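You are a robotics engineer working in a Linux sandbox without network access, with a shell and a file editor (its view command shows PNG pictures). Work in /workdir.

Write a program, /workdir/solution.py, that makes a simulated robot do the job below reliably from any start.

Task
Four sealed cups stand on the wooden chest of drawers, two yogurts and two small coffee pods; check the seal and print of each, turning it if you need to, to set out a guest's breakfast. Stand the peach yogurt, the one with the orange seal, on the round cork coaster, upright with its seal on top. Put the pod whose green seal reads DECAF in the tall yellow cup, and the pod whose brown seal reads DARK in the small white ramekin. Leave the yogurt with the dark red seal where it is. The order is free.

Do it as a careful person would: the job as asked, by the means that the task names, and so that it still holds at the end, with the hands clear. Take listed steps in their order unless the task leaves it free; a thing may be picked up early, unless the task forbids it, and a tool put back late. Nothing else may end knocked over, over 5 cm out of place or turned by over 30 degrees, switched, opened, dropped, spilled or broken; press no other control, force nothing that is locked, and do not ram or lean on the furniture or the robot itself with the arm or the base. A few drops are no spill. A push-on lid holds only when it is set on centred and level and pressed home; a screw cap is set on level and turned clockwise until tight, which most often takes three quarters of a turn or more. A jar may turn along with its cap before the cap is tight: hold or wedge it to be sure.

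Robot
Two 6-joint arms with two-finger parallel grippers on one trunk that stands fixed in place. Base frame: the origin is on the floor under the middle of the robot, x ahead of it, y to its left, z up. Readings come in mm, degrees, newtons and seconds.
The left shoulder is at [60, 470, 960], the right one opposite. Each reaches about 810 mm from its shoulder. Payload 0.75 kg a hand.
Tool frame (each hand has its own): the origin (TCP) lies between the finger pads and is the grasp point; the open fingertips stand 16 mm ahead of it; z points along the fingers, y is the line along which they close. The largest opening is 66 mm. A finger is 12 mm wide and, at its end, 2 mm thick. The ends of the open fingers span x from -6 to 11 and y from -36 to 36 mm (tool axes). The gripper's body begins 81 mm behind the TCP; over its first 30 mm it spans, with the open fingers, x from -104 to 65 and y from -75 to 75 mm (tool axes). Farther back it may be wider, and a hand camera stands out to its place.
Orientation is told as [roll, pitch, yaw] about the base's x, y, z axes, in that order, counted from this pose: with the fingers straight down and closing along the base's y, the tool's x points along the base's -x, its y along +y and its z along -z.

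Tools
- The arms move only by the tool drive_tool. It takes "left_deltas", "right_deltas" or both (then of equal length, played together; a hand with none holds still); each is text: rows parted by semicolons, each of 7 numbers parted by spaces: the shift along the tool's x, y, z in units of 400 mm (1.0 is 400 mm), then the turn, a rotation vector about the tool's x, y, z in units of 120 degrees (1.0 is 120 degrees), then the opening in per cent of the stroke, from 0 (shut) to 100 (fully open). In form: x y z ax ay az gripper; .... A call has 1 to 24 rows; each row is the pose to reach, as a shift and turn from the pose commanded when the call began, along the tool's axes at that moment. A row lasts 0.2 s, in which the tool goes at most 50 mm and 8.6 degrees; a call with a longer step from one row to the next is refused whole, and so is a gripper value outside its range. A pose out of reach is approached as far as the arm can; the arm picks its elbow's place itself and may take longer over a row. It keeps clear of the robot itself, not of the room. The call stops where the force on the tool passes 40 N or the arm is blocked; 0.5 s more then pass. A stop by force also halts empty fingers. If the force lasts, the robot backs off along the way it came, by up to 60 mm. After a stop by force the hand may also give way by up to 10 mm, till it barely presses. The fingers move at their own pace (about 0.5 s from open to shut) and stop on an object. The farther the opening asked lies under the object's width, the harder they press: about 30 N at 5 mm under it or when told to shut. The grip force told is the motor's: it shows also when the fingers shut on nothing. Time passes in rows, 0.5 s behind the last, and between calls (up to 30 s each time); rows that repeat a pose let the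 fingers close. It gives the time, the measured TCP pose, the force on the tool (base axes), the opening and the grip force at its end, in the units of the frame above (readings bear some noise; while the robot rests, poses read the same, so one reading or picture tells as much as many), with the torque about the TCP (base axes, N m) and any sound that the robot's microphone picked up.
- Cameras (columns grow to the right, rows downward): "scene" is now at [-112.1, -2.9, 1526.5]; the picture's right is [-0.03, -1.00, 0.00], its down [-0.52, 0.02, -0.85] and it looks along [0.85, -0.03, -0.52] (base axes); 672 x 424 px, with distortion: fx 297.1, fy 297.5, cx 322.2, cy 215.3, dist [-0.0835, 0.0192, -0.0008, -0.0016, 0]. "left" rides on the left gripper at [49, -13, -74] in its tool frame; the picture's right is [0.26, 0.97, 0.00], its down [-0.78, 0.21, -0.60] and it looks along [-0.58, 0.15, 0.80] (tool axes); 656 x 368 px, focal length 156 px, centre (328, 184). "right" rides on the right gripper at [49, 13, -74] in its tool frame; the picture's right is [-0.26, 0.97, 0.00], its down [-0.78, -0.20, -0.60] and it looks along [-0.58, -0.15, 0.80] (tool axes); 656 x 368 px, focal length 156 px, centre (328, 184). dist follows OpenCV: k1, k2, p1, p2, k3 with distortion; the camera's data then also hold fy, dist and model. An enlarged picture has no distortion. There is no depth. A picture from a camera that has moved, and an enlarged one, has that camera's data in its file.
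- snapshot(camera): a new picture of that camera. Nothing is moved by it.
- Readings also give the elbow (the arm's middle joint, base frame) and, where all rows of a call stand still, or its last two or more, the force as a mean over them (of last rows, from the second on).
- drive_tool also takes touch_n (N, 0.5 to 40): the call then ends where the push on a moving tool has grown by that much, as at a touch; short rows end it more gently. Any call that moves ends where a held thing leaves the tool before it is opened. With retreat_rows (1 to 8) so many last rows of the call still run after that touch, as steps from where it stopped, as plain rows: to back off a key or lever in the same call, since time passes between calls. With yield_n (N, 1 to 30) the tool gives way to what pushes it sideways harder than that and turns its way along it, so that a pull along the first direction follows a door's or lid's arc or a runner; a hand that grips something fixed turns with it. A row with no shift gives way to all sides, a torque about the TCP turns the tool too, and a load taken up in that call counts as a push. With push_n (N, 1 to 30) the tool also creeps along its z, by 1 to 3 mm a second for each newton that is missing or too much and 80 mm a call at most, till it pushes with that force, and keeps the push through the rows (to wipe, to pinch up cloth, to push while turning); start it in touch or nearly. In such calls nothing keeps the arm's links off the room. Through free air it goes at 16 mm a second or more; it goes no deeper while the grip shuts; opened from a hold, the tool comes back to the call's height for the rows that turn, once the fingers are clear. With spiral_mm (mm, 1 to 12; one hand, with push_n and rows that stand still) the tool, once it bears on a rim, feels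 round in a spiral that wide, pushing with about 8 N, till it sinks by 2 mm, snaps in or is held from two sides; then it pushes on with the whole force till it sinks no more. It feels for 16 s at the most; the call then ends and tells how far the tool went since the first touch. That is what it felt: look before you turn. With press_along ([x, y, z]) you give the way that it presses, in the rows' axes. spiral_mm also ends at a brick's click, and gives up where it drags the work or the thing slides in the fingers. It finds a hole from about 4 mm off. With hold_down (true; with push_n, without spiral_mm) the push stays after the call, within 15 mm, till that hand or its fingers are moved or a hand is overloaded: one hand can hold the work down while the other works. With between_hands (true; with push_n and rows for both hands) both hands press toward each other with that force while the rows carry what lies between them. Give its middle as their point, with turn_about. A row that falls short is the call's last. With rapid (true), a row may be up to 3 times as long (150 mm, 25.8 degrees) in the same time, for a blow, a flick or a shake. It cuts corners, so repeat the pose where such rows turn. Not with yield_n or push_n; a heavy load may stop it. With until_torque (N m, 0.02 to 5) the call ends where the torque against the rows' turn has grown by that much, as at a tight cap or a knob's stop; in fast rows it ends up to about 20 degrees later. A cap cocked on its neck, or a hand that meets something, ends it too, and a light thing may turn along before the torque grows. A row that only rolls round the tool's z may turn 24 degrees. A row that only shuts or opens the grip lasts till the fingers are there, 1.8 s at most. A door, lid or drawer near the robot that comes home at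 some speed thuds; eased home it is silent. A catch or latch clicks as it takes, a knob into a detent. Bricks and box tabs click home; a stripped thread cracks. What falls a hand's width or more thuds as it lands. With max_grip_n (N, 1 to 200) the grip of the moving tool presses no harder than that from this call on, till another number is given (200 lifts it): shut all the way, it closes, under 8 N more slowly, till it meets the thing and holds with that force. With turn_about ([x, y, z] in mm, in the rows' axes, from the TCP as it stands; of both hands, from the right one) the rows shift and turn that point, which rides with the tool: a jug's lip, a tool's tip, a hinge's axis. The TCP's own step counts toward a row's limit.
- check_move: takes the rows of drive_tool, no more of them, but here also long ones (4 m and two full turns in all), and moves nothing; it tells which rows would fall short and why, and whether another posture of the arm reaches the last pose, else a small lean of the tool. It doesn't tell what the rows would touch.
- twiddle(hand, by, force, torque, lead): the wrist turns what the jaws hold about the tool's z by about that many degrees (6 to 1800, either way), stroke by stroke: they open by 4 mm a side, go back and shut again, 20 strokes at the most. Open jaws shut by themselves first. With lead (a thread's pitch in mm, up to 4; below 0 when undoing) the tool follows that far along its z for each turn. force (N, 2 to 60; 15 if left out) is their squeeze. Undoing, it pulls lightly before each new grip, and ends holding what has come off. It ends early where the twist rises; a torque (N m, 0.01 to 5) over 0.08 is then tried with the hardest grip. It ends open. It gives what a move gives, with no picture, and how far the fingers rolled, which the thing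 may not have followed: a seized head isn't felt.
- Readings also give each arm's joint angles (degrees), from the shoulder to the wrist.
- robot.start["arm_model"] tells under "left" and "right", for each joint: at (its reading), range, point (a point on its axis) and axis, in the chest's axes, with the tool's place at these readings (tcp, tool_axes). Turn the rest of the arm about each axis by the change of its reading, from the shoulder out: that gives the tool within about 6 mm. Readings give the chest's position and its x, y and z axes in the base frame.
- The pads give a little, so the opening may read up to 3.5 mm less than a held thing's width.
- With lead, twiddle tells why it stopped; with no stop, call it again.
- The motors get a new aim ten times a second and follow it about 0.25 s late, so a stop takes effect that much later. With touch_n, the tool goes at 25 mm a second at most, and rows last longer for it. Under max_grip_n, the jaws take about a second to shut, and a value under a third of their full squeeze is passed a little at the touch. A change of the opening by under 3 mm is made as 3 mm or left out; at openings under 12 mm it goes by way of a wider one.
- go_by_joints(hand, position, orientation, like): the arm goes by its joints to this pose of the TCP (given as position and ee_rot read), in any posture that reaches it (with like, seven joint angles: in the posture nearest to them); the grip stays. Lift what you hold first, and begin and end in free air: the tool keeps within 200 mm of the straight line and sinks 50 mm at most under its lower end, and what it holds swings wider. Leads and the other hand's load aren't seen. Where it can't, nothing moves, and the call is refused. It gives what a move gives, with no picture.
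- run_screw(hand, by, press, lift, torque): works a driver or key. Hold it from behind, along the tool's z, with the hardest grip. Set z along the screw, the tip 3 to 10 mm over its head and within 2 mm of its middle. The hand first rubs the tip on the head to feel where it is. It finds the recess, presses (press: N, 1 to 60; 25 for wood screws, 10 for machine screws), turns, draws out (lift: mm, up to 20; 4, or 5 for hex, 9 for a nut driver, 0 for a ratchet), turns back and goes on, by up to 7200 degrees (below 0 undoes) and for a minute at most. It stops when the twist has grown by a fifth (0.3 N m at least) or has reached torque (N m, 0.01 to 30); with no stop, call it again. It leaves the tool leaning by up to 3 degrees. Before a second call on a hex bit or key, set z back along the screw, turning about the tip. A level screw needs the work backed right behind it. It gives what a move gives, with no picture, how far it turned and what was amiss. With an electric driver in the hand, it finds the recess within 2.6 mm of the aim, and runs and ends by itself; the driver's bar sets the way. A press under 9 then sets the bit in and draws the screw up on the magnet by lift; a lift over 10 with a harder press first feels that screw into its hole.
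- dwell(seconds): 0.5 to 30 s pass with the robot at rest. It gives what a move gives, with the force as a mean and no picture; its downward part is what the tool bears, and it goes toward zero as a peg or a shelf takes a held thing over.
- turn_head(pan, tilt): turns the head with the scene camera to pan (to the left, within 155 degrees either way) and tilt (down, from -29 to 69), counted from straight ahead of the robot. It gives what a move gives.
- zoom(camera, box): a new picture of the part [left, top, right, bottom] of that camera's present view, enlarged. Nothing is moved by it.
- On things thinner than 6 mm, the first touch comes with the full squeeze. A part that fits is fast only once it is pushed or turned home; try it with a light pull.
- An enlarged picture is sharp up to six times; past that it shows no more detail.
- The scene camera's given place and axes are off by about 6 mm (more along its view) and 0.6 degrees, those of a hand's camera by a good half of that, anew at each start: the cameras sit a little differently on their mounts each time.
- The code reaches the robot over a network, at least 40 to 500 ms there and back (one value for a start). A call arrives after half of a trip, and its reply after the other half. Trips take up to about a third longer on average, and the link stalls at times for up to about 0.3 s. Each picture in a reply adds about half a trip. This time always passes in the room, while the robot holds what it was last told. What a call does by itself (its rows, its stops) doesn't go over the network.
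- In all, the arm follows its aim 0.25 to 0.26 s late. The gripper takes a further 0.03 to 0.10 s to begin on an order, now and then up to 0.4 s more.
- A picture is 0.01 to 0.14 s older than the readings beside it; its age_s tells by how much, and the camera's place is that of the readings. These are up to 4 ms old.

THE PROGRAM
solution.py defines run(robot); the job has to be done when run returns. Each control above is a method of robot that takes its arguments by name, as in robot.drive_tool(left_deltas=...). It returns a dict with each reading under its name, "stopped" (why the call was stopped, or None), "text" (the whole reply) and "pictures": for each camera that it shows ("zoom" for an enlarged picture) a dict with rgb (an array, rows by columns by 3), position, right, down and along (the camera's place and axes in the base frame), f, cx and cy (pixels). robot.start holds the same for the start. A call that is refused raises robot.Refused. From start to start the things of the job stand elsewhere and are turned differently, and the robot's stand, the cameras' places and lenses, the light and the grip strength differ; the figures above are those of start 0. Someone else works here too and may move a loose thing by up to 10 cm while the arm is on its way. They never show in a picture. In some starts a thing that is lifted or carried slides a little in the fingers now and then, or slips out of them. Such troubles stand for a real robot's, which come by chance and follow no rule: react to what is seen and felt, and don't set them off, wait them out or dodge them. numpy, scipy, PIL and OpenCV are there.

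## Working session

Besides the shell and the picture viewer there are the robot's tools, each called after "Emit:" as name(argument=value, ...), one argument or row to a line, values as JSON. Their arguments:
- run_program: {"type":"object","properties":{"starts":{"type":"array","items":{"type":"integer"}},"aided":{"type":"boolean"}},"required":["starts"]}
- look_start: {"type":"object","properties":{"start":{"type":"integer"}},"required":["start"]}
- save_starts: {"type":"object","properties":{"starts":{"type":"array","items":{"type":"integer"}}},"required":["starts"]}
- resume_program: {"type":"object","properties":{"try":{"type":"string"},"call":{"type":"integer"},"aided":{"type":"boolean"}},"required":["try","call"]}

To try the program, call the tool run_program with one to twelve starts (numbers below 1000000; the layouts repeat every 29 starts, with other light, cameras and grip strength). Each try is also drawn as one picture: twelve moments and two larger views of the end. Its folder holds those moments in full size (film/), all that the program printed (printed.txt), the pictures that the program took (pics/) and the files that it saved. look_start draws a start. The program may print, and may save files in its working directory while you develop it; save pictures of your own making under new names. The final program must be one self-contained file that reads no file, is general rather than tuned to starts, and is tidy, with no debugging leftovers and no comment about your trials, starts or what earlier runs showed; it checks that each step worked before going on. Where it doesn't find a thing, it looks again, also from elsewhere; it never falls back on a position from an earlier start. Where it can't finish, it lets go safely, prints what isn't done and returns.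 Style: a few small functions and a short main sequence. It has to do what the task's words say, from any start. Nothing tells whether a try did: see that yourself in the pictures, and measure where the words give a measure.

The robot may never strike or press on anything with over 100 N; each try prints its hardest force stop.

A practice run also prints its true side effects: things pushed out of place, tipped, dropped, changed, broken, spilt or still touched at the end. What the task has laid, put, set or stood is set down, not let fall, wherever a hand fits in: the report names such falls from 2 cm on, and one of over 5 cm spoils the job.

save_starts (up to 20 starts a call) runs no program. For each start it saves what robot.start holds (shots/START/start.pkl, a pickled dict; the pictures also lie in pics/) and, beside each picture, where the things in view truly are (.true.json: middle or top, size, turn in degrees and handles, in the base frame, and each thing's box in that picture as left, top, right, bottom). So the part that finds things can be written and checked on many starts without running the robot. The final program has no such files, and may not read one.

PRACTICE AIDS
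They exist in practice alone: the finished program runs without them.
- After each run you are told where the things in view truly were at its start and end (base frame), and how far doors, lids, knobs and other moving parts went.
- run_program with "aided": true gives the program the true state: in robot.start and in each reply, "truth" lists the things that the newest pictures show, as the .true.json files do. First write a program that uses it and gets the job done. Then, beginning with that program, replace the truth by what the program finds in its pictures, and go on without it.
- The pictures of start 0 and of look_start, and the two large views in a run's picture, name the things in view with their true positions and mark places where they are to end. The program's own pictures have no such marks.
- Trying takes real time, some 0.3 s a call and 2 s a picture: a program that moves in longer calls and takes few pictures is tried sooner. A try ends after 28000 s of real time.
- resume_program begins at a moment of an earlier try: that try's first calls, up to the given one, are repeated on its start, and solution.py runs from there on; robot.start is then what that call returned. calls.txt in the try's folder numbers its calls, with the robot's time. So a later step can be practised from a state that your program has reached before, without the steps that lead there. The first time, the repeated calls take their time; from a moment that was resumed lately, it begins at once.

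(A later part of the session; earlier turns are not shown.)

```bash
cd /workdir && cat build.sh && cat dev/vision.py && cat dev/control.py && cat dev/rec.py
```

```text
#!/bin/sh
cd /workdir
if [ "$1" = final ]; then cat dev/vision.py dev/control.py > solution.py; else cat dev/vision.py dev/control.py $1 dev/rec.py > solution.py; fi
python3 -c "import ast;ast.parse(open('solution.py').read())"
from collections import namedtuple

import cv2
import numpy as np
from scipy.ndimage import map_coordinates
from scipy.spatial.transform import Rotation

TOP = 1000.0
UP = np.array([0.0, 0.0, 1.0])

# Colour mixes in which a surface stands out from what lies around it.
WHITE, GREEN, DARK = (0, .4, .6), (-.8, .8, 0), (-.3, -.5, -.2)
VIVID, BRIGHT = (.4, .4, -.8), (.4, 1.2, .2)

# A body of revolution: radii at its foot and top, height, and the radius and lower edge of its cap.
Shape = namedtuple('Shape', 'foot top height cap cap_z wall_mix top_mix wall_paint top_paint')
SHAPES = {
    'decaf': Shape(17.6, 22.3, 42, 22.5, 40.8, WHITE, GREEN, 'white', 'green'),
    'dark': Shape(17.6, 22.3, 42, 22.5, 40.8, WHITE, DARK, 'white', 'brown'),
    'peach': Shape(28, 35, 64.8, 38.5, 55.8, WHITE, VIVID, 'white', 'vivid'),
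    'cherry': Shape(28, 35, 64.8, 38.5, 55.8, WHITE, DARK, 'white', 'red'),
    'cup': Shape(26.7, 34, 85.5, 34, 85.5, VIVID, VIVID, 'vivid', 'vivid'),
    'ramekin': Shape(36.5, 42, 41.3, 42, 41.3, WHITE, WHITE, 'white', 'white'),
    'coaster': Shape(47.6, 47.6, 6, 47.6, 6, BRIGHT, BRIGHT, 'cork', 'cork'),
}
PODS = ('decaf', 'dark')
PRINT_RING = 19.7

# Edge points with their tangents, outward directions and colour mixes; a line is a thin bright stripe.
Outline = namedtuple('Outline', 'points tangents outward mixes line')
Sighting = namedtuple('Sighting', 'foot axis quality')


def unit(v):
    return v / np.linalg.norm(v, axis=-1, keepdims=True)


def turn_onto(a, b):
    """The smallest rotation that takes direction a to direction b."""
    return Rotation.align_vectors([b], [a])[0].as_matrix()


def grid(spread, step):
    axes = [np.arange(-int(s / step), int(s / step) + 1) * step for s in spread]
    return np.stack(np.meshgrid(*axes), -1).reshape(-1, 3).astype(float)


class View:
    """An undistorted picture with its camera's place and axes."""

    def __init__(self, picture, position=None, axes=None):
        self.rgb = cv2.GaussianBlur(picture['rgb'].astype(np.float32), (0, 0), 0.7)
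        self.position = picture['position'] if position is None else position
        self.axes = np.array([picture[k] for k in ('right', 'down', 'along')]) if axes is None else axes
        self.focal, self.centre = picture['f'], np.array([picture['cx'], picture['cy']])
        self.clear = np.pad(np.ones(np.subtract(self.rgb.shape[:2], 4), np.uint8), 2)
        hue, sat, val = cv2.split(cv2.cvtColor(cv2.GaussianBlur(self.rgb, (0, 0), 0.8) / 255, cv2.COLOR_RGB2HSV))
        self.paints = {
            'white': (sat < 0.3) & (val > 0.28),
            'green': (hue > 85) & (hue < 175) & (sat > 0.2),
            'brown': ((hue < 45) | (hue > 345)) & (sat > 0.15) & (val < 0.38),
            'red': ((hue > 320) | (hue < 5)) & (sat > 0.5),
            'vivid': (hue > 20) & (hue < 58) & (sat > 0.75),
            'cork': (hue > 22) & (hue < 45) & (sat > 0.3) & (sat < 0.88) & (val > 0.25),
        }

    def project(self, points):
        q = (points - self.position) @ self.axes.T
        return q[..., :2] / np.maximum(q[..., 2:], 5) * self.focal + self.centre

    def pixels_per_mm(self, point):
        return self.focal / max((point - self.position) @ self.axes[2], 30)

    def hide(self, points, margin=3):
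        """Leave out of every fit what lies behind the convex body of these points."""
        hull = cv2.convexHull(self.project(points).astype(np.int32))
        cv2.fillConvexPoly(self.clear, hull, 0)
        cv2.polylines(self.clear, [hull], True, 0, 2 * margin)

    def at(self, image, uv):
        u = np.clip(uv[..., 0].astype(int), 0, image.shape[1] - 1)
        v = np.clip(uv[..., 1].astype(int), 0, image.shape[0] - 1)
        return image[v, u]

    def between(self, uv):
        where = [uv[..., 1] - 0.5, uv[..., 0] - 0.5]
        return np.stack([map_coordinates(self.rgb[..., c], where, order=1, mode='nearest') for c in range(3)], -1)

    def normals(self, outline):
        uv = self.project(outline.points)
        normals = unit((self.project(outline.points + outline.tangents) - uv)[:, ::-1] * [1, -1] + 1e-9)
        outward = ((self.project(outline.points + outline.outward) - uv) * normals).sum(1, keepdims=True)
        return np.where(outward < 0, -normals, normals)


def join(pieces):
    return Outline(*(np.concatenate(field) for field in zip(*pieces)))


def piece(points, tangents, outward, mix, line=False):
    n = len(points)
    return Outline(points, *(np.broadcast_to(v, (n, 3)) for v in (tangents, outward, mix)), np.full(n, line))


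def radials(angles):
    return np.stack([np.cos(angles), np.sin(angles), 0 * angles], -1)


def body_frame(view, shape, foot, axis):
    """The body's axes, the camera's place in them, its bearing and the half angle of the wall that it sees."""
    frame = turn_onto(UP, axis)
    eye = (view.position - foot) @ frame
    cone = shape.foot + (shape.top - shape.foot) * eye[2] / shape.cap_z
    return frame, eye, np.arctan2(eye[1], eye[0]), np.arccos(np.clip(cone / (np.hypot(*eye[:2]) + 1e-6), -1, 1))


def under_cap(shape, points, eye):
    """Which points the cap hides from a camera above it."""
    if eye[2] < shape.cap_z + 1:
        return np.zeros(len(points), bool)
    through = points + (eye - points) * ((shape.cap_z - points[:, 2:]) / (eye[2] - points[:, 2:]))
    return (points[:, 2] < shape.cap_z - 0.1) & (np.hypot(*through[:, :2].T) < shape.cap + 0.5)


def outline_of(view, name, foot, axis):
    """The edges that a thing shows to the camera."""
    shape = SHAPES[name]
    frame, eye, bearing, half = body_frame(view, shape, foot, axis)
    around = np.linspace(-np.pi, np.pi, 48, endpoint=False)
    near, far = around[abs(around) < half - 0.15], around[abs(around) > half + 0.05]

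    def ring(radius, z, angles, outward, mix, line=False):
        out = radials(bearing + angles)
        return piece(out * radius + UP * z, np.cross(UP, out), out * outward[0] + UP * outward[1], mix, line)

    pieces = []
    if name != 'coaster':
        pieces.append(ring(shape.foot, 0.3, near, (0, -1), shape.wall_mix))
        slant = radials(bearing + np.array([-half, half])) * (shape.top - shape.foot) + UP * shape.cap_z
        for out, rise in zip(radials(bearing + np.array([-half, half])), slant if half > 0.2 else []):
            heights = np.linspace(0.3 if shape.cap > shape.top + 1 else 0.08, 0.92, 12)[:, None]
            pieces.append(piece(out * shape.foot + heights * rise, unit(rise), out, shape.wall_mix))
    if shape.cap_z < shape.height:
        pieces.append(ring(shape.cap, shape.cap_z, near, (0, 1), shape.wall_mix))
    if eye[2] < 0:
        pieces.append(ring(shape.foot, 0.3, far, (1, 0), shape.wall_mix))
    if eye[2] < shape.height:
        pieces.append(ring(shape.cap, shape.height, near, (0, 1), shape.top_mix))
    else:
        pieces.append(ring(shape.cap, shape.height, around if name == 'coaster' else far, (1, 0), shape.top_mix))
    if eye[2] > shape.height + 0.25 * np.hypot(*eye[:2]):
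        if name in PODS:
            pieces.append(ring(PRINT_RING, shape.height, around, (1, 0), WHITE, line=True))
        elif name in ('cup', 'ramekin'):
            pieces.append(ring(shape.top - 2.6, shape.height, near, (-1, 0), BRIGHT))
    whole = join(pieces)
    points, tangents, outward, mixes, line = (field[~under_cap(shape, whole.points, eye)] for field in whole)
    return Outline(points @ frame.T + foot, tangents @ frame.T, outward @ frame.T, mixes, line)


def faces_of(view, name, foot, axis):
    """Points on the top and on the wall of a thing that the camera sees, with the paint that each face has."""
    shape = SHAPES[name]
    frame, eye, bearing, half = body_frame(view, shape, foot, axis)
    faces = []
    if eye[2] > shape.height + 0.1 * np.hypot(*eye[:2]):
        disc = np.concatenate([radials(np.arange(12) * np.pi / 6) * shape.cap * r for r in (0.4, 0.72)])
        faces.append((disc + UP * shape.height, shape.top_paint))
    out = radials(bearing + np.linspace(-0.7, 0.7, 7) * half)
    wall = np.concatenate([out * (shape.foot + (shape.top - shape.foot) * h) + UP * shape.cap_z * h
                           for h in (0.35, 0.55, 0.75)])
    if half > 0.6 and name != 'coaster':
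        faces.append((wall[~under_cap(shape, wall, eye)], shape.wall_paint))
    return [(points @ frame.T + foot, paint) for points, paint in faces if len(points)]


def paint_match(view, faces, shifts):
    """For each shift, the share of the right paint on the worst face."""
    match = np.ones(len(shifts))
    for points, paint in faces:
        uv = view.project(points + shifts[:, None])
        seen = view.at(view.clear, uv)
        match = np.minimum(match, ((view.at(view.paints[paint], uv) * seen).sum(1) + 1.5) / (seen.sum(1) + 3))
    return match


def edge_match(view, outline, shifts, reach):
    """For each shift, how well the outline's steps lie within reach (mm) of steps in the picture."""
    steps = ~outline.line
    across = view.normals(outline)[steps] * max(1.5, reach * view.pixels_per_mm(outline.points.mean(0)))
    uv = view.project(outline.points[steps] + shifts[:, None])
    inside, outside = view.at(view.rgb, uv - across), view.at(view.rgb, uv + across)
    contrast = ((inside - outside) * outline.mixes[steps]).sum(-1) / (inside.max(-1) + outside.max(-1) + 20)
    seen = view.at(view.clear, uv)
    return (np.clip(contrast / 0.12, -0.5, 1) * seen + 0.4 * (1 - seen)).mean(1)


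def nearest_edges(view, outline, reach):
    """The strongest fitting edge across each outline point: its pixel, the normal, and whether it is seen and clear."""
    uv, normals = view.project(outline.points), view.normals(outline)
    scale = view.pixels_per_mm(outline.points.mean(0))
    offsets = np.linspace(-1, 1, 33) * max(1.2, reach * scale)
    across = normals[:, None] * max(1, 0.5 * scale) * np.where(outline.line, 1.6, 1)[:, None, None]
    spots = uv[:, None] + offsets[:, None] * normals[:, None]
    inside, middle, outside = (view.between(spots + k * across) for k in (-1, 0, 1))
    rise = np.where(outline.line[:, None, None], middle - np.maximum(inside, outside), inside - outside)
    response = (rise * outline.mixes[:, None]).sum(-1)
    rows, best = np.arange(len(uv)), response.argmax(1)
    seen = view.at(view.clear, spots[rows, best]) > 0
    strong = response[rows, best] > 0.04 * (middle[rows, best].max(-1) + 20)
    return spots[rows, best], normals, seen, seen & strong & (best > 0) & (best < len(offsets) - 1)


def fit(view, outline_at, guess, sigma, reaches=(3, 2, 1.5, 1, 1)):
    """Fit the parameters of outline_at to the picture's edges; give them and the share of the outline found."""
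    state, sigma = np.array(guess, float), np.array(sigma, float)
    quality = 0.0
    for reach in reaches:
        outline, motions = outline_at(state)
        if len(outline.points) < 12:
            return state, 0.0
        edges, normals, seen, found = nearest_edges(view, outline, reach)
        uv = view.project(outline.points)
        slopes = np.stack([((view.project(outline.points + 0.1 * m) - uv) * normals).sum(1) * 10 for m in motions], 1)
        misses, step = ((edges - uv) * normals).sum(1), np.zeros(len(state))
        noise = max(0.4, 0.25 * view.pixels_per_mm(outline.points.mean(0)))
        for width in (4, 2, 1.5, 1.5):
            weights = found / (1 + ((misses - slopes @ step) / (width * noise)) ** 2) / (3 * noise) ** 2
            step = np.linalg.solve(slopes.T @ (slopes * weights[:, None]) + np.diag(sigma ** -2),
                                   slopes.T @ (weights * misses) - (state - guess) / sigma ** 2)
        state += step
        quality = (found & (abs(misses - slopes @ step) < 2.5 * noise)).sum() / max(seen.sum(), 0.5 * len(seen))
    return state, quality


def best_places(view, name, foot, axis, spread, step, count):
    """The likeliest places for a thing on a grid round foot, well apart from each other."""
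    shifts = grid(spread, step)
    score = edge_match(view, outline_of(view, name, foot, axis), shifts, 0.8 * step)
    score += paint_match(view, faces_of(view, name, foot, axis), shifts)
    places = []
    for _ in range(count):
        if np.isfinite(score.max()):
            places.append(foot + shifts[score.argmax()])
            score[np.linalg.norm(foot + shifts - places[-1], axis=1) < 2.5 * step] = -np.inf
    return places


def refine(view, name, foot, axis, slack, lean):
    """Fit a thing's pose from close by, letting it shift by about slack (mm) and lean by about lean (degrees)."""
    frame, middle = turn_onto(UP, axis), SHAPES[name].height * 0.7

    def pose(state):
        leaning = Rotation.from_rotvec(frame[:, :2] @ state[3:], degrees=True).apply(axis)
        return foot + (axis - leaning) * middle + state[:3], leaning

    def outline_at(state):
        base, leaning = pose(state)
        outline = outline_of(view, name, base, leaning)
        arms = np.radians(outline.points - base - leaning * middle)
        return outline, [*np.eye(3), np.cross(frame[:, 0], arms), np.cross(frame[:, 1], arms)]

    state, quality = fit(view, outline_at, np.zeros(5), [*np.maximum(slack, 0.01), lean, lean], (5, 4, 3, 2, 1.5, 1, 1))
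    paint = paint_match(view, faces_of(view, name, *pose(state)), np.zeros((1, 3)))[0]
    return Sighting(*pose(state), quality * min(1, paint / 0.45))


def locate(view, name, foot, spread, axis=UP, lean=0.01):
    """Find a thing within spread (mm along x, y, z) of foot, with its axis within about lean degrees of axis."""
    best = Sighting(foot, axis, 0.0)
    for rough in best_places(view, name, foot, axis, spread, 5, 4):
        close, = best_places(view, name, rough, axis, np.minimum(spread, 6), 2, 1)
        best = max(best, refine(view, name, close, axis, spread, lean), key=lambda s: s.quality)
        if best.quality > 0.85:
            break
    return best


# The left hand's camera in its tool frame; the right hand's is its mirror image.
MOUNT = np.array([49.0, -13.0, -74.0])
MOUNT_AXES = np.array([[.2558, .9667, 0], [-.776, .2053, -.5965], [-.5767, .1526, .8026]])
# A finger as x, distance out from its pad, z: three edges that its camera sees, and a hull round all of it.
FINGER_EDGES = np.array([[[15.1, 17.9, -16.4], [8.3, 4.2, 16.5]], [[6, .5, 16.5], [1.2, .5, 16.7]],
                         [[-2.7, .9, 12.2], [-21.5, 6.1, -40]]])
FINGER_HULL = np.array([[8.3, 0, 16.5], [8.3, 4.2, 16.5], [-1.1, 0, 16.7], [-1.1, 4.2, 16.7], [-21.5, 6, -40],
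                        [19.5, 6, -38], [19.5, 27, -38], [-21.5, 27, -40], [-24, 7, -52], [24, 7, -47], [24, 29, -47]])


def both_fingers(points, gap):
    return [(points + [0, gap / 2, 0]) * [1, side, 1] for side in (-1, 1)]


def camera_mount(side):
    if side == 'left':
        return MOUNT, MOUNT_AXES
    return MOUNT * [1, -1, 1], MOUNT_AXES * [1, -1, 1] * [[-1], [1], [1]]


def mount_from_fingers(picture, side, gap):
    """Where a hand's camera truly sits in the tool frame, from how it sees the fingers, and how sure that is."""
    nominal, axes = camera_mount(side)
    view = View(picture, nominal, axes)
    pieces = [piece(np.linspace(a, b, n), unit(b - a), np.array(out), DARK) for edges in both_fingers(FINGER_EDGES, gap)
              for (a, b), n, out in zip(edges, (20, 8, 24), ([1, 0, 0], [0, 0, 1], [-1, 0, 0]))]
    fingers = join(pieces)
    shifts = grid([12, 12, 12], 1.5)
    guess = shifts[(edge_match(view, fingers, shifts, 1.5) - 2e-4 * (shifts ** 2).sum(1)).argmax()]
    shift, quality = fit(view, lambda s: (fingers._replace(points=fingers.points + s), np.eye(3)), guess, [5, 5, 5])
    return nominal - shift, quality


SHOULDERS = {'left': np.array([60.0, 470, 960]), 'right': np.array([60.0, -470, 960])}
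FINGERS_DOWN = np.diag([-1.0, 1.0, -1.0])
WRIST_BACK, WRIST_REACH = 200, 590
STROKE = 66
PAD = np.array([2.0, 0, 8])


class Trouble(Exception):
    """A step did not work out."""


def tool_axes(tilt, heading):
    """Fingers leaning out from straight down by tilt, toward heading (degrees), and closing level."""
    return Rotation.from_euler('yz', [-tilt, heading], degrees=True).as_matrix() @ FINGERS_DOWN


def polar(side, point):
    x, y = (point - SHOULDERS[side])[:2]
    return np.array([np.hypot(x, y), np.degrees(np.arctan2(y, x)), point[2]])


def from_polar(side, radius, bearing, z):
    return SHOULDERS[side] * [1, 1, 0] + radius * radials(np.radians(bearing)) + UP * z


class Hand:
    """One arm. Its axes are the read ones put right by what its camera has seen of upright things."""

    def __init__(self, robot, side):
        self.robot, self.side = robot, side
        self.twist, self.mount, self.opening = np.eye(3), None, STROKE
        self.read(robot.start)
        self.aim, self.aim_axes = self.position, self.read_axes

    def read(self, reply):
        self.position = np.array(reply[self.side + '_position'])
        self.read_axes = Rotation.from_euler('xyz', reply[self.side + '_ee_rot'], degrees=True).as_matrix() @ FINGERS_DOWN
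        self.gap = reply[self.side + '_finger_gap']

    @property
    def axes(self):
        return self.read_axes @ self.twist

    def play(self, poses, **options):
        for first in range(0, len(poses), 24):
            rows = [[*(position - self.aim) @ self.aim_axes / 400,
                     *Rotation.from_matrix(self.aim_axes.T @ axes).as_rotvec(degrees=True) / 120,
                     100 * self.opening / STROKE] for position, axes in poses[first:first + 24]]
            text = '; '.join(' '.join(f'{value:.5f}' for value in row) for row in rows)
            reply = self.robot.drive_tool(**{self.side + '_deltas': text}, **options)
            self.read(reply)
            self.aim, self.aim_axes = poses[first:first + 24][-1]
            if reply['stopped']:
                self.aim, self.aim_axes = self.position, self.read_axes
                raise Trouble(f'the {self.side} arm was stopped: {reply["stopped"]}')

    def glide(self, position, axes=None, pace=40):
        """Ease to a pose, swinging about the shoulder, at no more than pace mm a row."""
        start, end = polar(self.side, self.aim), polar(self.side, position)
        goal_axes = self.aim_axes if axes is None else axes @ self.twist.T
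        turn = Rotation.from_matrix(self.aim_axes.T @ goal_axes).as_rotvec()
        length = np.linalg.norm((end - start) * [1, np.radians(max(start[0], end[0])), 1])
        count = int(1.6 * max(length / pace, np.degrees(np.linalg.norm(turn)) / 7)) + 1
        shares = (1 - np.cos(np.pi * np.arange(1, count + 1) / count)) / 2
        self.play([(from_polar(self.side, *(start + share * (end - start))),
                    self.aim_axes @ Rotation.from_rotvec(share * turn).as_matrix()) for share in [*shares, 1]])

    def reach(self, position, axes=None, pace=40, within=1.5):
        """Glide to a pose and make up for what the soft joints fall short by."""
        self.glide(position + UP * 2, axes, pace)
        for _ in range(3):
            miss = position - self.position
            if np.linalg.norm(miss) > within:
                self.glide(self.aim + 0.8 * miss, pace=10)

    def grip(self, opening, **options):
        self.opening = opening
        self.play([(self.aim, self.aim_axes)] * 4, **options)

    def rest(self):
        radius, bearing, z = polar(self.side, self.position)
        inward = -35 if self.side == 'left' else 35
        if z < 1135:
            self.glide(self.position + UP * (1150 - z))
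        if abs(bearing) < 10 or bearing * inward < 0:
            self.glide(from_polar(self.side, 180, bearing, 1160), tool_axes(40, bearing))
        self.glide(from_polar(self.side, 190, inward, 1160), tool_axes(40, inward))

    def look(self):
        picture = self.robot.snapshot(camera=self.side)['pictures'][self.side]
        if self.mount is None:
            mount, quality = mount_from_fingers(picture, self.side, self.gap)
            print('mount', mount, quality)
            if quality < 0.7:
                raise Trouble('the fingers are not seen clearly')
            self.mount = mount
        view = View(picture, self.position + self.axes @ self.mount, camera_mount(self.side)[1] @ self.axes.T)
        for finger in both_fingers(FINGER_HULL, self.gap):
            view.hide(self.position + finger @ self.axes.T)
        return view

    def sight(self, view, name, foot, spread, lean):
        """Where an upright thing stands as this arm reckons; how it seems to lean corrects the hand's axes."""
        seen = locate(view, name, foot, spread, lean=lean)
        if seen.quality < 0.55:
            raise Trouble(f'the {name} is not seen from the {self.side} hand')
        upright = turn_onto(seen.axis, UP)
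        self.twist = self.read_axes.T @ upright @ self.axes
        return self.position + upright @ (seen.foot - self.position)


def survey(robot):
    """Where each thing stands on the chest, from three enlarged pictures of the head's camera."""
    scene = View(robot.snapshot(camera='scene')['pictures']['scene'])
    found = {}
    for y in (-240, 40, 320):
        middle, spread = np.array([490, y, TOP]), np.array([190, 170, 0])
        corners = scene.project(middle + (grid([1, 1, 0], 1) * (spread + 45))[:, None] + [0 * UP, 80 * UP]).reshape(-1, 2)
        box = np.clip([*corners.min(0), *corners.max(0)], 0, scene.rgb.shape[1::-1] * 2)
        view = View(robot.zoom(camera='scene', box=[int(v) for v in box])['pictures']['zoom'])
        for name in SHAPES:
            seen = locate(view, name, middle, spread)
            if seen.quality > (found[name].quality if name in found else 0.5):
                found[name] = seen
    print({n: (np.round(s.foot[:2]), round(s.quality, 2)) for n, s in found.items()})
    return {name: seen.foot for name, seen in found.items()}


def tilt_to_reach(side, point):
    heading = polar(side, point)[1]
    for tilt in range(30, 76):
        if np.linalg.norm(point - WRIST_BACK * tool_axes(tilt, heading)[:, 2] - SHOULDERS[side]) < WRIST_REACH:
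            return tilt
    return None


def pick(hand, name, foot, tilt, height, force):
    axes = tool_axes(tilt, polar(hand.side, foot)[1])
    offset = UP * height - axes @ PAD
    hand.glide(foot + offset - 80 * axes[:, 2] + UP * 30, axes)
    spread, lean = [25, 25, 20], 4
    for back in (80, 45, 0):
        hand.reach(foot + offset - back * axes[:, 2], axes, 20, 1.5 if back < 60 else 4)
        foot = hand.sight(hand.look(), name, foot, spread, lean)
        print(name, back, 'foot', foot.round(1), 'miss', (foot + offset - back * axes[:, 2] - hand.position).round(1),
              'twist', Rotation.from_matrix(hand.twist).as_rotvec(degrees=True).round(1))
        spread, lean = [10, 10, 10], 1
    if np.linalg.norm(foot + offset - hand.position) > 2:
        hand.reach(foot + offset, axes)
    hand.grip(0, max_grip_n=force)
    print('gap', hand.gap)
    return foot - hand.position


def hull_of(name, foot, axis=UP):
    shape, ring = SHAPES[name], radials(np.linspace(0, 2 * np.pi, 16, endpoint=False))
    points = np.concatenate([ring * shape.foot, ring * shape.cap + UP * shape.cap_z, ring * shape.cap + UP * shape.height])
    return foot + points @ turn_onto(UP, axis).T


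def see_held(hand, view, name, hang):
    seen = locate(view, name, hand.position + hang, [6, 6, 10], lean=5)
    print('held', (seen.foot - hand.position).round(1), seen.axis.round(3), round(seen.quality, 2), hand.gap)
    view.hide(hull_of(name, seen.foot, seen.axis))
    return seen


def move_pod(hand, name, target, things):
    rim = SHAPES[target].height
    tilt = tilt_to_reach(hand.side, things[target] + UP * (rim + 62)) + 3
    print('tilt', tilt)
    hang = pick(hand, name, things[name], tilt, 42, 8)
    hand.glide(hand.position + UP * 15, pace=10)
    hang = see_held(hand, hand.look(), name, hang).foot - hand.position
    hand.glide(hand.position + UP * rim, pace=20)
    foot = things[target]
    turn = polar(hand.side, foot)[1] - polar(hand.side, things[name])[1]
    axes = tool_axes(tilt, polar(hand.side, foot)[1])
    hang = Rotation.from_euler('z', turn, degrees=True).apply(hang)
    spread = [25, 25, 15]
    for height in (rim + 12, rim - 15, rim - 33 if target == 'cup' else 12):
        hand.reach(foot + UP * height - hang, axes, 25 if height > rim else 8)
        view = hand.look()
        hang = see_held(hand, view, name, hang).foot - hand.position
        foot = hand.sight(view, target, foot, spread, 0.5)
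        print(target, foot.round(1), 'pod', (hand.position + hang).round(1))
        spread = [8, 8, 8]
    if target != 'cup':
        hand.reach(foot + UP * 6 - hang, axes, 8)
    hand.grip(hand.gap + 7)
    hand.look()
    hand.glide(hand.position + UP * 40, pace=10)
    hand.grip(STROKE)
    hand.look()
    hand.rest()


def move_yogurt(hand, things):
    hang = pick(hand, 'peach', things['peach'], 55, 17, 14)
    way = things['coaster'] - things['peach']
    start = hand.position
    hand.reach(start + UP * 18, pace=6, within=3)
    see_held(hand, hand.look(), 'peach', hang)
    axes = tool_axes(55, polar(hand.side, things['coaster'])[1])
    hand.reach(start + way + UP * 18, axes, 15, 2)
    see_held(hand, hand.look(), 'peach', hang)
    hand.reach(start + way + UP * 6.5, axes, 5)
    hand.grip(STROKE)
    hand.look()
    hand.glide(hand.position - 80 * axes[:, 2], pace=12)
    hand.look()
    hand.rest()


def run(robot):
    robot.turn_head(pan=5, tilt=42)
    left, right = Hand(robot, 'left'), Hand(robot, 'right')
    left.rest()
    right.rest()
    for job in (lambda t: move_pod(left, 'decaf', 'cup', t), lambda t: move_pod(right, 'dark', 'ramekin', t), lambda t: move_yogurt(left, t)):
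        try:
            job(survey(robot))
        except Trouble as trouble:
            print('TROUBLE', trouble)
            for hand in (left, right):
                hand.grip(STROKE)
                hand.rest()
    survey(robot)


# ---- development recorder ----
import pickle as _pk, traceback as _tb
_LOG=[]
class _Rec:
    def __init__(s,r): s._r=r; s.start=r.start; s.Refused=r.Refused; s.n=0; s.truth=r.start.get('truth')
    def __getattr__(s,name):
        f=getattr(s._r,name)
        def call(**kw):
            r=f(**kw); s.n+=1
            if r.get('truth'): s.truth=r['truth']
            _LOG.append(dict(kind='call',n=s.n,name=name,kw=kw,r={k:v for k,v in r.items() if k!='pictures'},pics={k:{a:b for a,b in p.items() if a!='rgb'} for k,p in r.get('pictures',{}).items()}))
            extra=[l for l in r['text'].split('\n') if not l.startswith(('time','left_','right_','chest','head','taken','left joints','right joints')) and 'times; it has' not in l]
            if extra or r['stopped']: print(f'#{s.n}',name,'STOPPED' if r['stopped'] else '',r['stopped'] or '',extra)
            return r
        return call
_locate=locate
def locate(view,name,foot,spread,axis=UP,lean=0.01):
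    s=_locate(view,name,foot,spread,axis,lean)
    _LOG.append(dict(kind='locate',n=_R[0].n,name=name,foot=np.array(foot),spread=spread,axis=axis,lean=lean,position=view.position,axes=view.axes,clear=np.packbits(view.clear),out=tuple(s)))
    return s
_run=run; _R=[None]
def run(robot):
    _R[0]=_Rec(robot)
    try: _run(_R[0])
    finally: _pk.dump(_LOG,open('log.pkl','wb'))
```

```bash
cd /workdir && cat dev/replay.py dev/t1.py dev/mont.py dev/lib.py; ls runs runs/006_start0 runs/006_start0/pics; cat runs/006_start0/printed.txt | head -150
```

```text
import sys,os,json,glob; sys.path.insert(0,'/workdir/dev')
import pickle,numpy as np,cv2
from vision import *
from mont import mont
from t1 import draw
def load(run):
    L=pickle.load(open(run+'/log.pkl','rb')); calls={e['n']:e for e in L if e['kind']=='call'}
    return L,calls
def picture(run,calls,n):
    (k,p),=calls[n]['pics'].items(); p=dict(p); p['rgb']=cv2.imread(f'{run}/pics/{n:03d}_{k}.png')[...,::-1].copy(); return k,p
def view_of(run,calls,e):
    k,p=picture(run,calls,e['n']); v=View(p,e['position'],e['axes']); v.clear=np.unpackbits(e['clear'])[:v.clear.size].reshape(v.clear.shape).copy(); return k,v
if __name__=='__main__':
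    run=glob.glob(f'/workdir/runs/{int(sys.argv[1]):03d}_*')[0]; L,calls=load(run)
    sel=eval(sys.argv[2]) if len(sys.argv)>2 else None
    ims=[];lab=[]
    for n,c in calls.items():
        if not c['pics']: continue
        k,p=picture(run,calls,n)
        if (sel is None and k in('scene','zoom')) or (sel is not None and n not in sel): continue
        es=[e for e in L if e['kind']=='locate' and e['n']==n]
        v=view_of(run,calls,es[-1])[1] if es else View(p)
        im=draw(v,[(e['name'],Sighting(*e['out'])) for e in es if k!='zoom' or e['out'][2]>.4],1.3)
        ims.append(im[:300,190:660].copy() if k in('left','right') and len(sys.argv)<5 else im); lab.append(f"{n} "+' '.join(f"{e['name'][:3]}{e['out'][2]:.2f}" for e in es if k!='zoom' or e['out'][2]>.4))
    cols=int(sys.argv[3]) if len(sys.argv)>3 else 4
    mont(ims,cols,'/workdir/m.png',lab,min(1,1700/cols/max(i.shape[1] for i in ims)))
import sys,os; sys.path.insert(0,'dev')
from lib import *
from vision import *
from mont import mont
NM=dict(decaf='decaf',dark='dark',peach='peach',cherry='cherry',cup='yellow',ramekin='ramekin',coaster='cork')
def draw(view,items,S=1.5):
    im=cv2.resize(view.rgb.astype(np.uint8),None,fx=S,fy=S,interpolation=cv2.INTER_CUBIC)
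    cs,_=cv2.findContours(cv2.resize(view.clear,None,fx=S,fy=S,interpolation=0),cv2.RETR_LIST,cv2.CHAIN_APPROX_SIMPLE); cv2.drawContours(im,cs,-1,(255,0,255),1)
    for n,s in items:
        o=outline_of(view,n,s.foot,s.axis)
        if len(o.points)<3: continue
        e,_,seen,found=nearest_edges(view,o,1)
        for u,f in zip(view.project(o.points),found): cv2.circle(im,(int(S*u[0]),int(S*u[1])),1,(0,255,255) if f else (255,0,0),-1)
    return im
if __name__=='__main__':
  L=[e for e in pickle.load(open(sys.argv[1]+'/log.pkl','rb')) if e['kind']=='pic']
  T={'truth':L[0]['truth']}; ims=[];lab=[]
  for i,e in enumerate(L):
    h=e['cam']
    if h=='scene' or e['r'] is None: continue
    r=e['r']; gap=r[h+'_finger_gap']; t0=time.time()
    if gap>30: m,q=mount_from_fingers(e['pic'],h,gap)
    R=rot_of(r[h+'_ee_rot']); p=np.array(r[h+'_position'])
    view=View(e['pic'],p+R@m,camera_mount(h)[1]@R.T)
    for f in both_fingers(FINGER_HULL,gap): view.hide(p+f@R.T)
    print(i,e['tag'],'mount',np.round(m,1),round(q,2)); items=[]
    for n in SHAPES:
        c=truth(T,NM[n])*[1,1,0]+[0,0,1000]
        uv=view.project(c+[0,0,SHAPES[n].height]); d=np.linalg.norm(c-view.position)
        if d>260 or not view.at(view.clear,uv): continue
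        s=locate(view,n,c,[25,25,20],lean=4); items.append((n,s))
        F=turn_onto(s.axis,UP); rel=F@(s.foot-p)
        print('    ',n,'d',round(d),'q',round(s.quality,2),'tilt',np.round(Rotation.from_matrix(F).as_rotvec(degrees=True)[:2],1),'true-read',np.round(c-rel-p,1),round(time.time()-t0,1))
    ims.append(draw(view,items)[:330,150:850].copy()); lab.append(i)
  mont(ims[:15],3,'m.png',lab,0.9)
import sys,pickle,numpy as np,cv2
def mont(ims,cols,out,labels=None,scale=1):
    h=max(i.shape[0] for i in ims); w=max(i.shape[1] for i in ims)
    rows=(len(ims)+cols-1)//cols
    W=np.zeros((rows*h,cols*w,3),np.uint8)
    for k,i in enumerate(ims):
        y,x=k//cols*h,k%cols*w
        W[y:y+i.shape[0],x:x+i.shape[1]]=i
        if labels: cv2.putText(W,str(labels[k]),(x+5,y+20),0,0.6,(0,255,255),2)
    if scale!=1: W=cv2.resize(W,None,fx=scale,fy=scale,interpolation=cv2.INTER_AREA)
    cv2.imwrite(out,W[...,::-1])
if __name__=='__main__':
    L=[e for e in pickle.load(open(sys.argv[1]+'/log.pkl','rb')) if e['kind']=='pic']
    sel=eval(sys.argv[2]) if len(sys.argv)>2 else range(len(L))
    cols=int(sys.argv[3]) if len(sys.argv)>3 else 3
    mont([L[i]['pic']['rgb'] for i in sel],cols,'m.png',[f"{i} {L[i]['cam']} {L[i]['tag']}" for i in sel],float(sys.argv[4]) if len(sys.argv)>4 else 1)
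    print([(i,e['cam'],e['tag']) for i,e in enumerate(L)])
import numpy as np, pickle, cv2, time
from scipy.spatial.transform import Rotation as Rot
R0=np.diag([-1.,1.,-1.])
SH={'left':np.array([60.,470,960]),'right':np.array([60.,-470,960])}
LOG=[]
def rot_of(e): return Rot.from_euler('xyz',e,degrees=True).as_matrix()@R0
def aim(tilt,yaw,roll=0): return rot_of([0,-tilt,yaw])@Rot.from_euler('z',roll,degrees=True).as_matrix()
def radial(hand,p): d=np.asarray(p)[:2]-SH[hand][:2]; return np.degrees(np.arctan2(d[1],d[0]))
def truth(r,name): return np.array([t for t in r['truth'] if t['name'].startswith(name)][0]['centre'])
class Arm:
    def __init__(s,robot,hand):
        s.robot=robot; s.hand=hand; s.grip=100; s.take(robot.start); s.cp=s.p.copy(); s.cR=s.R.copy()
    def take(s,r):
        s.r=r; h=s.hand
        s.p=np.array(r[h+'_position']); s.R=rot_of(r[h+'_ee_rot']); s.gap=r[h+'_finger_gap']; s.F=np.array(r[h+'_force'])
    def show(s,tag=''):
        r=s.r;h=s.hand
        print(tag,'t',r['time'],'p',s.p,'cmd-p',np.round(s.cp-s.p,1),'e',r[h+'_ee_rot'],'dR',np.round(Rot.from_matrix(s.cR@s.R.T).as_rotvec(degrees=True),1),'F',s.F,'gap',s.gap,r[h+'_gripper_force'],'q',r[h+'_joint angles'],r['stopped'] or '', [l for l in r['text'].split('\n') if ':' not in l or 'sound' in l])
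    def go(s,p=None,R=None,grip=None,step=30,turn=7,hold=0,**kw):
        p=s.cp if p is None else np.asarray(p,float); R=s.cR if R is None else R
        if grip is not None: s.grip=grip
        d=s.cR.T@(p-s.cp); w=Rot.from_matrix(s.cR.T@R).as_rotvec(degrees=True)
        n=max(1,int(np.ceil(max(np.linalg.norm(d)/step,np.linalg.norm(w)/turn))))
        if n+hold>24:
            f=0.5
            s.go(s.cp+f*(p-s.cp),s.cR@Rot.from_rotvec(w*f,degrees=True).as_matrix(),step=step,turn=turn,**kw)
            if s.r['stopped']: return s.r
            return s.go(p,R,step=step,turn=turn,hold=hold,**kw)
        fs=[(i+1)/n for i in range(n)]+[1]*hold
        rows=';'.join(' '.join(f'{v:.5f}' for v in [*(d*f/400),*(w*f/120),s.grip]) for f in fs)
        r=s.robot.drive_tool(**{s.hand+'_deltas':rows},**kw)
        s.take(r); s.cp=p.copy(); s.cR=R.copy()
        if r['stopped']: print('STOP',r['stopped']); s.cp=s.p.copy(); s.cR=s.R.copy()
        LOG.append(dict(kind='move',hand=s.hand,cp=s.cp.copy(),cR=s.cR.copy(),r={k:v for k,v in r.items() if k!='pictures'}))
        return r
    def settle(s,p,R=None,n=2,**kw):
        p=np.asarray(p,float)
        s.go(p+(s.cp-s.p)*[0,0,1],R,**kw)
        for i in range(n):
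            if np.linalg.norm(p-s.p)<1: break
            s.go(s.cp+p-s.p)
def shot(robot,cam,box=None,tag='',arm=None):
    r=robot.snapshot(camera=cam) if box is None else robot.zoom(camera=cam,box=[int(v) for v in box])
    pic=r['pictures'][cam if box is None else 'zoom']
    LOG.append(dict(kind='pic',cam=cam,tag=tag,pic=pic,truth=r.get('truth'),r=None if arm is None else {k:v for k,v in arm.r.items() if k!='pictures'}))
    return pic
def project(pic,P):
    P=np.atleast_2d(P)-pic['position']
    x=P@pic['right']; y=P@pic['down']; z=P@pic['along']
    x=x/z;y=y/z
    if 'dist' in pic:
        k1,k2,p1,p2,k3=pic['dist']; r2=x*x+y*y; k=1+k1*r2+k2*r2*r2+k3*r2**3
        x,y=x*k+2*p1*x*y+p2*(r2+2*x*x),y*k+p1*(r2+2*y*y)+2*p2*x*y
    return np.stack([pic['f']*x+pic['cx'],pic.get('fy',pic['f'])*y+pic['cy']],1)
def zoom_at(robot,base,P,w=112,tag='',arm=None,cam='scene'):
    u,v=project(base,P)[0]; H,W=base['rgb'].shape[:2]; h=w*H/W
    u=np.clip(u,w/2,W-w/2); v=np.clip(v,h/2,H-h/2)
    return shot(robot,cam,[u-w/2,v-h/2,u+w/2,v+h/2],tag,arm)
def save(): pickle.dump(LOG,open('log.pkl','wb'))
runs:
002_start1
004_start0
005_start0
006_start0

runs/006_start0:
calls.txt
film
film.png
log.pkl
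pics
printed.txt
solution.py

runs/006_start0/pics:
000_left.json
000_left.png
000_right.json
000_right.png
000_scene.json
000_scene.png
006_scene.json
006_scene.png
007_zoom.json
007_zoom.png
008_zoom.json
008_zoom.png
009_zoom.json
009_zoom.png
014_left.json
014_left.png
017_left.json
017_left.png
023_left.json
023_left.png
027_left.json
027_left.png
032_left.json
032_left.png
037_left.json
037_left.png
043_left.json
043_left.png
050_scene.json
050_scene.png
051_zoom.json
051_zoom.png
052_zoom.json
052_zoom.png
053_zoom.json
053_zoom.png
058_right.json
058_right.png
061_right.json
061_right.png
066_right.json
066_right.png
070_right.json
070_right.png
075_right.json
075_right.png
081_right.json
081_right.png
087_right.json
087_right.png
094_right.json
094_right.png
098_right.json
098_right.png
101_scene.json
101_scene.png
102_zoom.json
102_zoom.png
103_zoom.json
103_zoom.png
104_zoom.json
104_zoom.png
110_left.json
110_left.png
113_left.json
113_left.png
118_left.json
118_left.png
128_left.json
128_left.png
134_left.json
134_left.png
140_left.json
140_left.png
142_left.json
142_left.png
145_scene.json
145_scene.png
146_zoom.json
146_zoom.png
147_zoom.json
147_zoom.png
148_zoom.json
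148_zoom.png
{'dark': (array([ 353., -186.]), np.float64(0.8)), 'cherry': (array([ 508., -148.]), np.float64(0.81)), 'ramekin': (array([376., -67.]), np.float64(0.97)), 'peach': (array([365.,  34.]), np.float64(0.72)), 'cup': (array([491.,  27.]), np.float64(0.78)), 'coaster': (array([378., 135.]), np.float64(0.6)), 'decaf': (array([357., 260.]), np.float64(0.92))}
tilt 45
mount [ 42.33198877  -7.83472447 -68.04125297] 0.9903846153846154
decaf 80 foot [ 350.9  252.5 1000.3] miss [-6.7 -7.7 -3. ] twist [ 3.2 -0.7 -3.2]
decaf 45 foot [ 351.2  250.9 1002.1] miss [ 0.6 -1.5  0.7] twist [ 3.4 -0.4 -3.4]
decaf 0 foot [ 350.9  250.2 1002. ] miss [-0.4 -0.5  0.8] twist [ 3.5 -0.2 -3.5]
gap 43.4
held [  2.9  -2.2 -46.8] [ 0.007 -0.007  1.   ] 0.85 43.4
held [  1.9  -0.2 -45.4] [ 0.01  -0.082  0.997] 0.81 42.6
cup [483.2  19.  997.9] pod [ 491.2   29.9 1098.9]
held [  2.3  -0.9 -46.4] [-0.008 -0.033  0.999] 0.71 42.9
cup [483.   19.4 999.7] pod [ 483.4   18.4 1067.2]
held [  1.5  -0.  -46.1] [-0.004 -0.04   0.999] 0.07 42.9
TROUBLE the cup is not seen from the left hand
{'dark': (array([ 353., -186.]), np.float64(0.82)), 'cherry': (array([ 508., -148.]), np.float64(0.83)), 'ramekin': (array([376., -67.]), np.float64(0.97)), 'peach': (array([365.,  34.]), np.float64(0.73)), 'cup': (array([489.,  27.]), np.float64(0.82)), 'coaster': (array([378., 135.]), np.float64(0.6))}
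tilt 33
mount [ 51.26048842  12.1478277  -72.24911036] 0.9807692307692307
dark 80 foot [ 341.4 -188.9 1003.4] miss [-11.6  -3.5   2.1] twist [ 1.4  0.4 -0.9]
dark 45 foot [ 342.4 -189.3 1003. ] miss [ 0.7 -0.2 -0.5] twist [ 1.4  0.3 -0.9]
dark 0 foot [ 343.6 -189.8 1002.4] miss [ 1.3 -0.1 -0.3] twist [ 1.5  0.5 -0.9]
gap 43.9
held [  2.2   2.5 -47.3] [0.013 0.005 1.   ] 0.83 43.9
held [  2.5   3.4 -47.5] [ 0.004 -0.001  1.   ] 0.83 43.9
ramekin [ 370.1  -71.9 1000.4] pod [ 376.1  -66.6 1052.8]
held [  1.1   1.7 -47.5] [0.029 0.03  0.999] 0.87 43.9
ramekin [ 369.6  -71.7 1000.6] pod [ 368.5  -73.8 1025.5]
held [  2.3   3.4 -47.1] [-0.008 -0.016  1.   ] 0.82 43.9
ramekin [ 369.3  -72.8 1000.7] pod [ 369.5  -71.2 1008.9]
{'dark': (array([382., -69.]), np.float64(0.56)), 'cherry': (array([ 508., -148.]), np.float64(0.83)), 'ramekin': (array([376., -68.]), np.float64(0.99)), 'peach': (array([365.,  34.]), np.float64(0.72)), 'cup': (array([489.,  27.]), np.float64(0.8)), 'coaster': (array([378., 135.]), np.float64(0.6))}
peach 80 foot [353.9  21.1 999.7] miss [-12.3 -13.8  -2.1] twist [ 3.4 -1.1 -3.2]
peach 45 foot [355.4  20.7 999.8] miss [ 1.3 -0.9  0.1] twist [ 3.6 -1.1 -3.5]
peach 0 foot [356.1  22.8 999.4] miss [ 0.1  2.7 -0.1] twist [ 3.4 -1.7 -3.4]
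gap 56.4
held [  8.4 -10.3 -22.3] [ 0.027 -0.038  0.999] 0.71 56.4
held [ 12.5 -12.7 -10.3] [-0.04   0.015  0.999] 0.51 56.4
{'dark': (array([382., -69.]), np.float64(0.55)), 'cherry': (array([ 508., -148.]), np.float64(0.81)), 'ramekin': (array([376., -68.]), np.float64(1.0)), 'peach': (array([384., 140.]), np.float64(0.92)), 'cup': (array([488.,  27.]), np.float64(0.93))}
```

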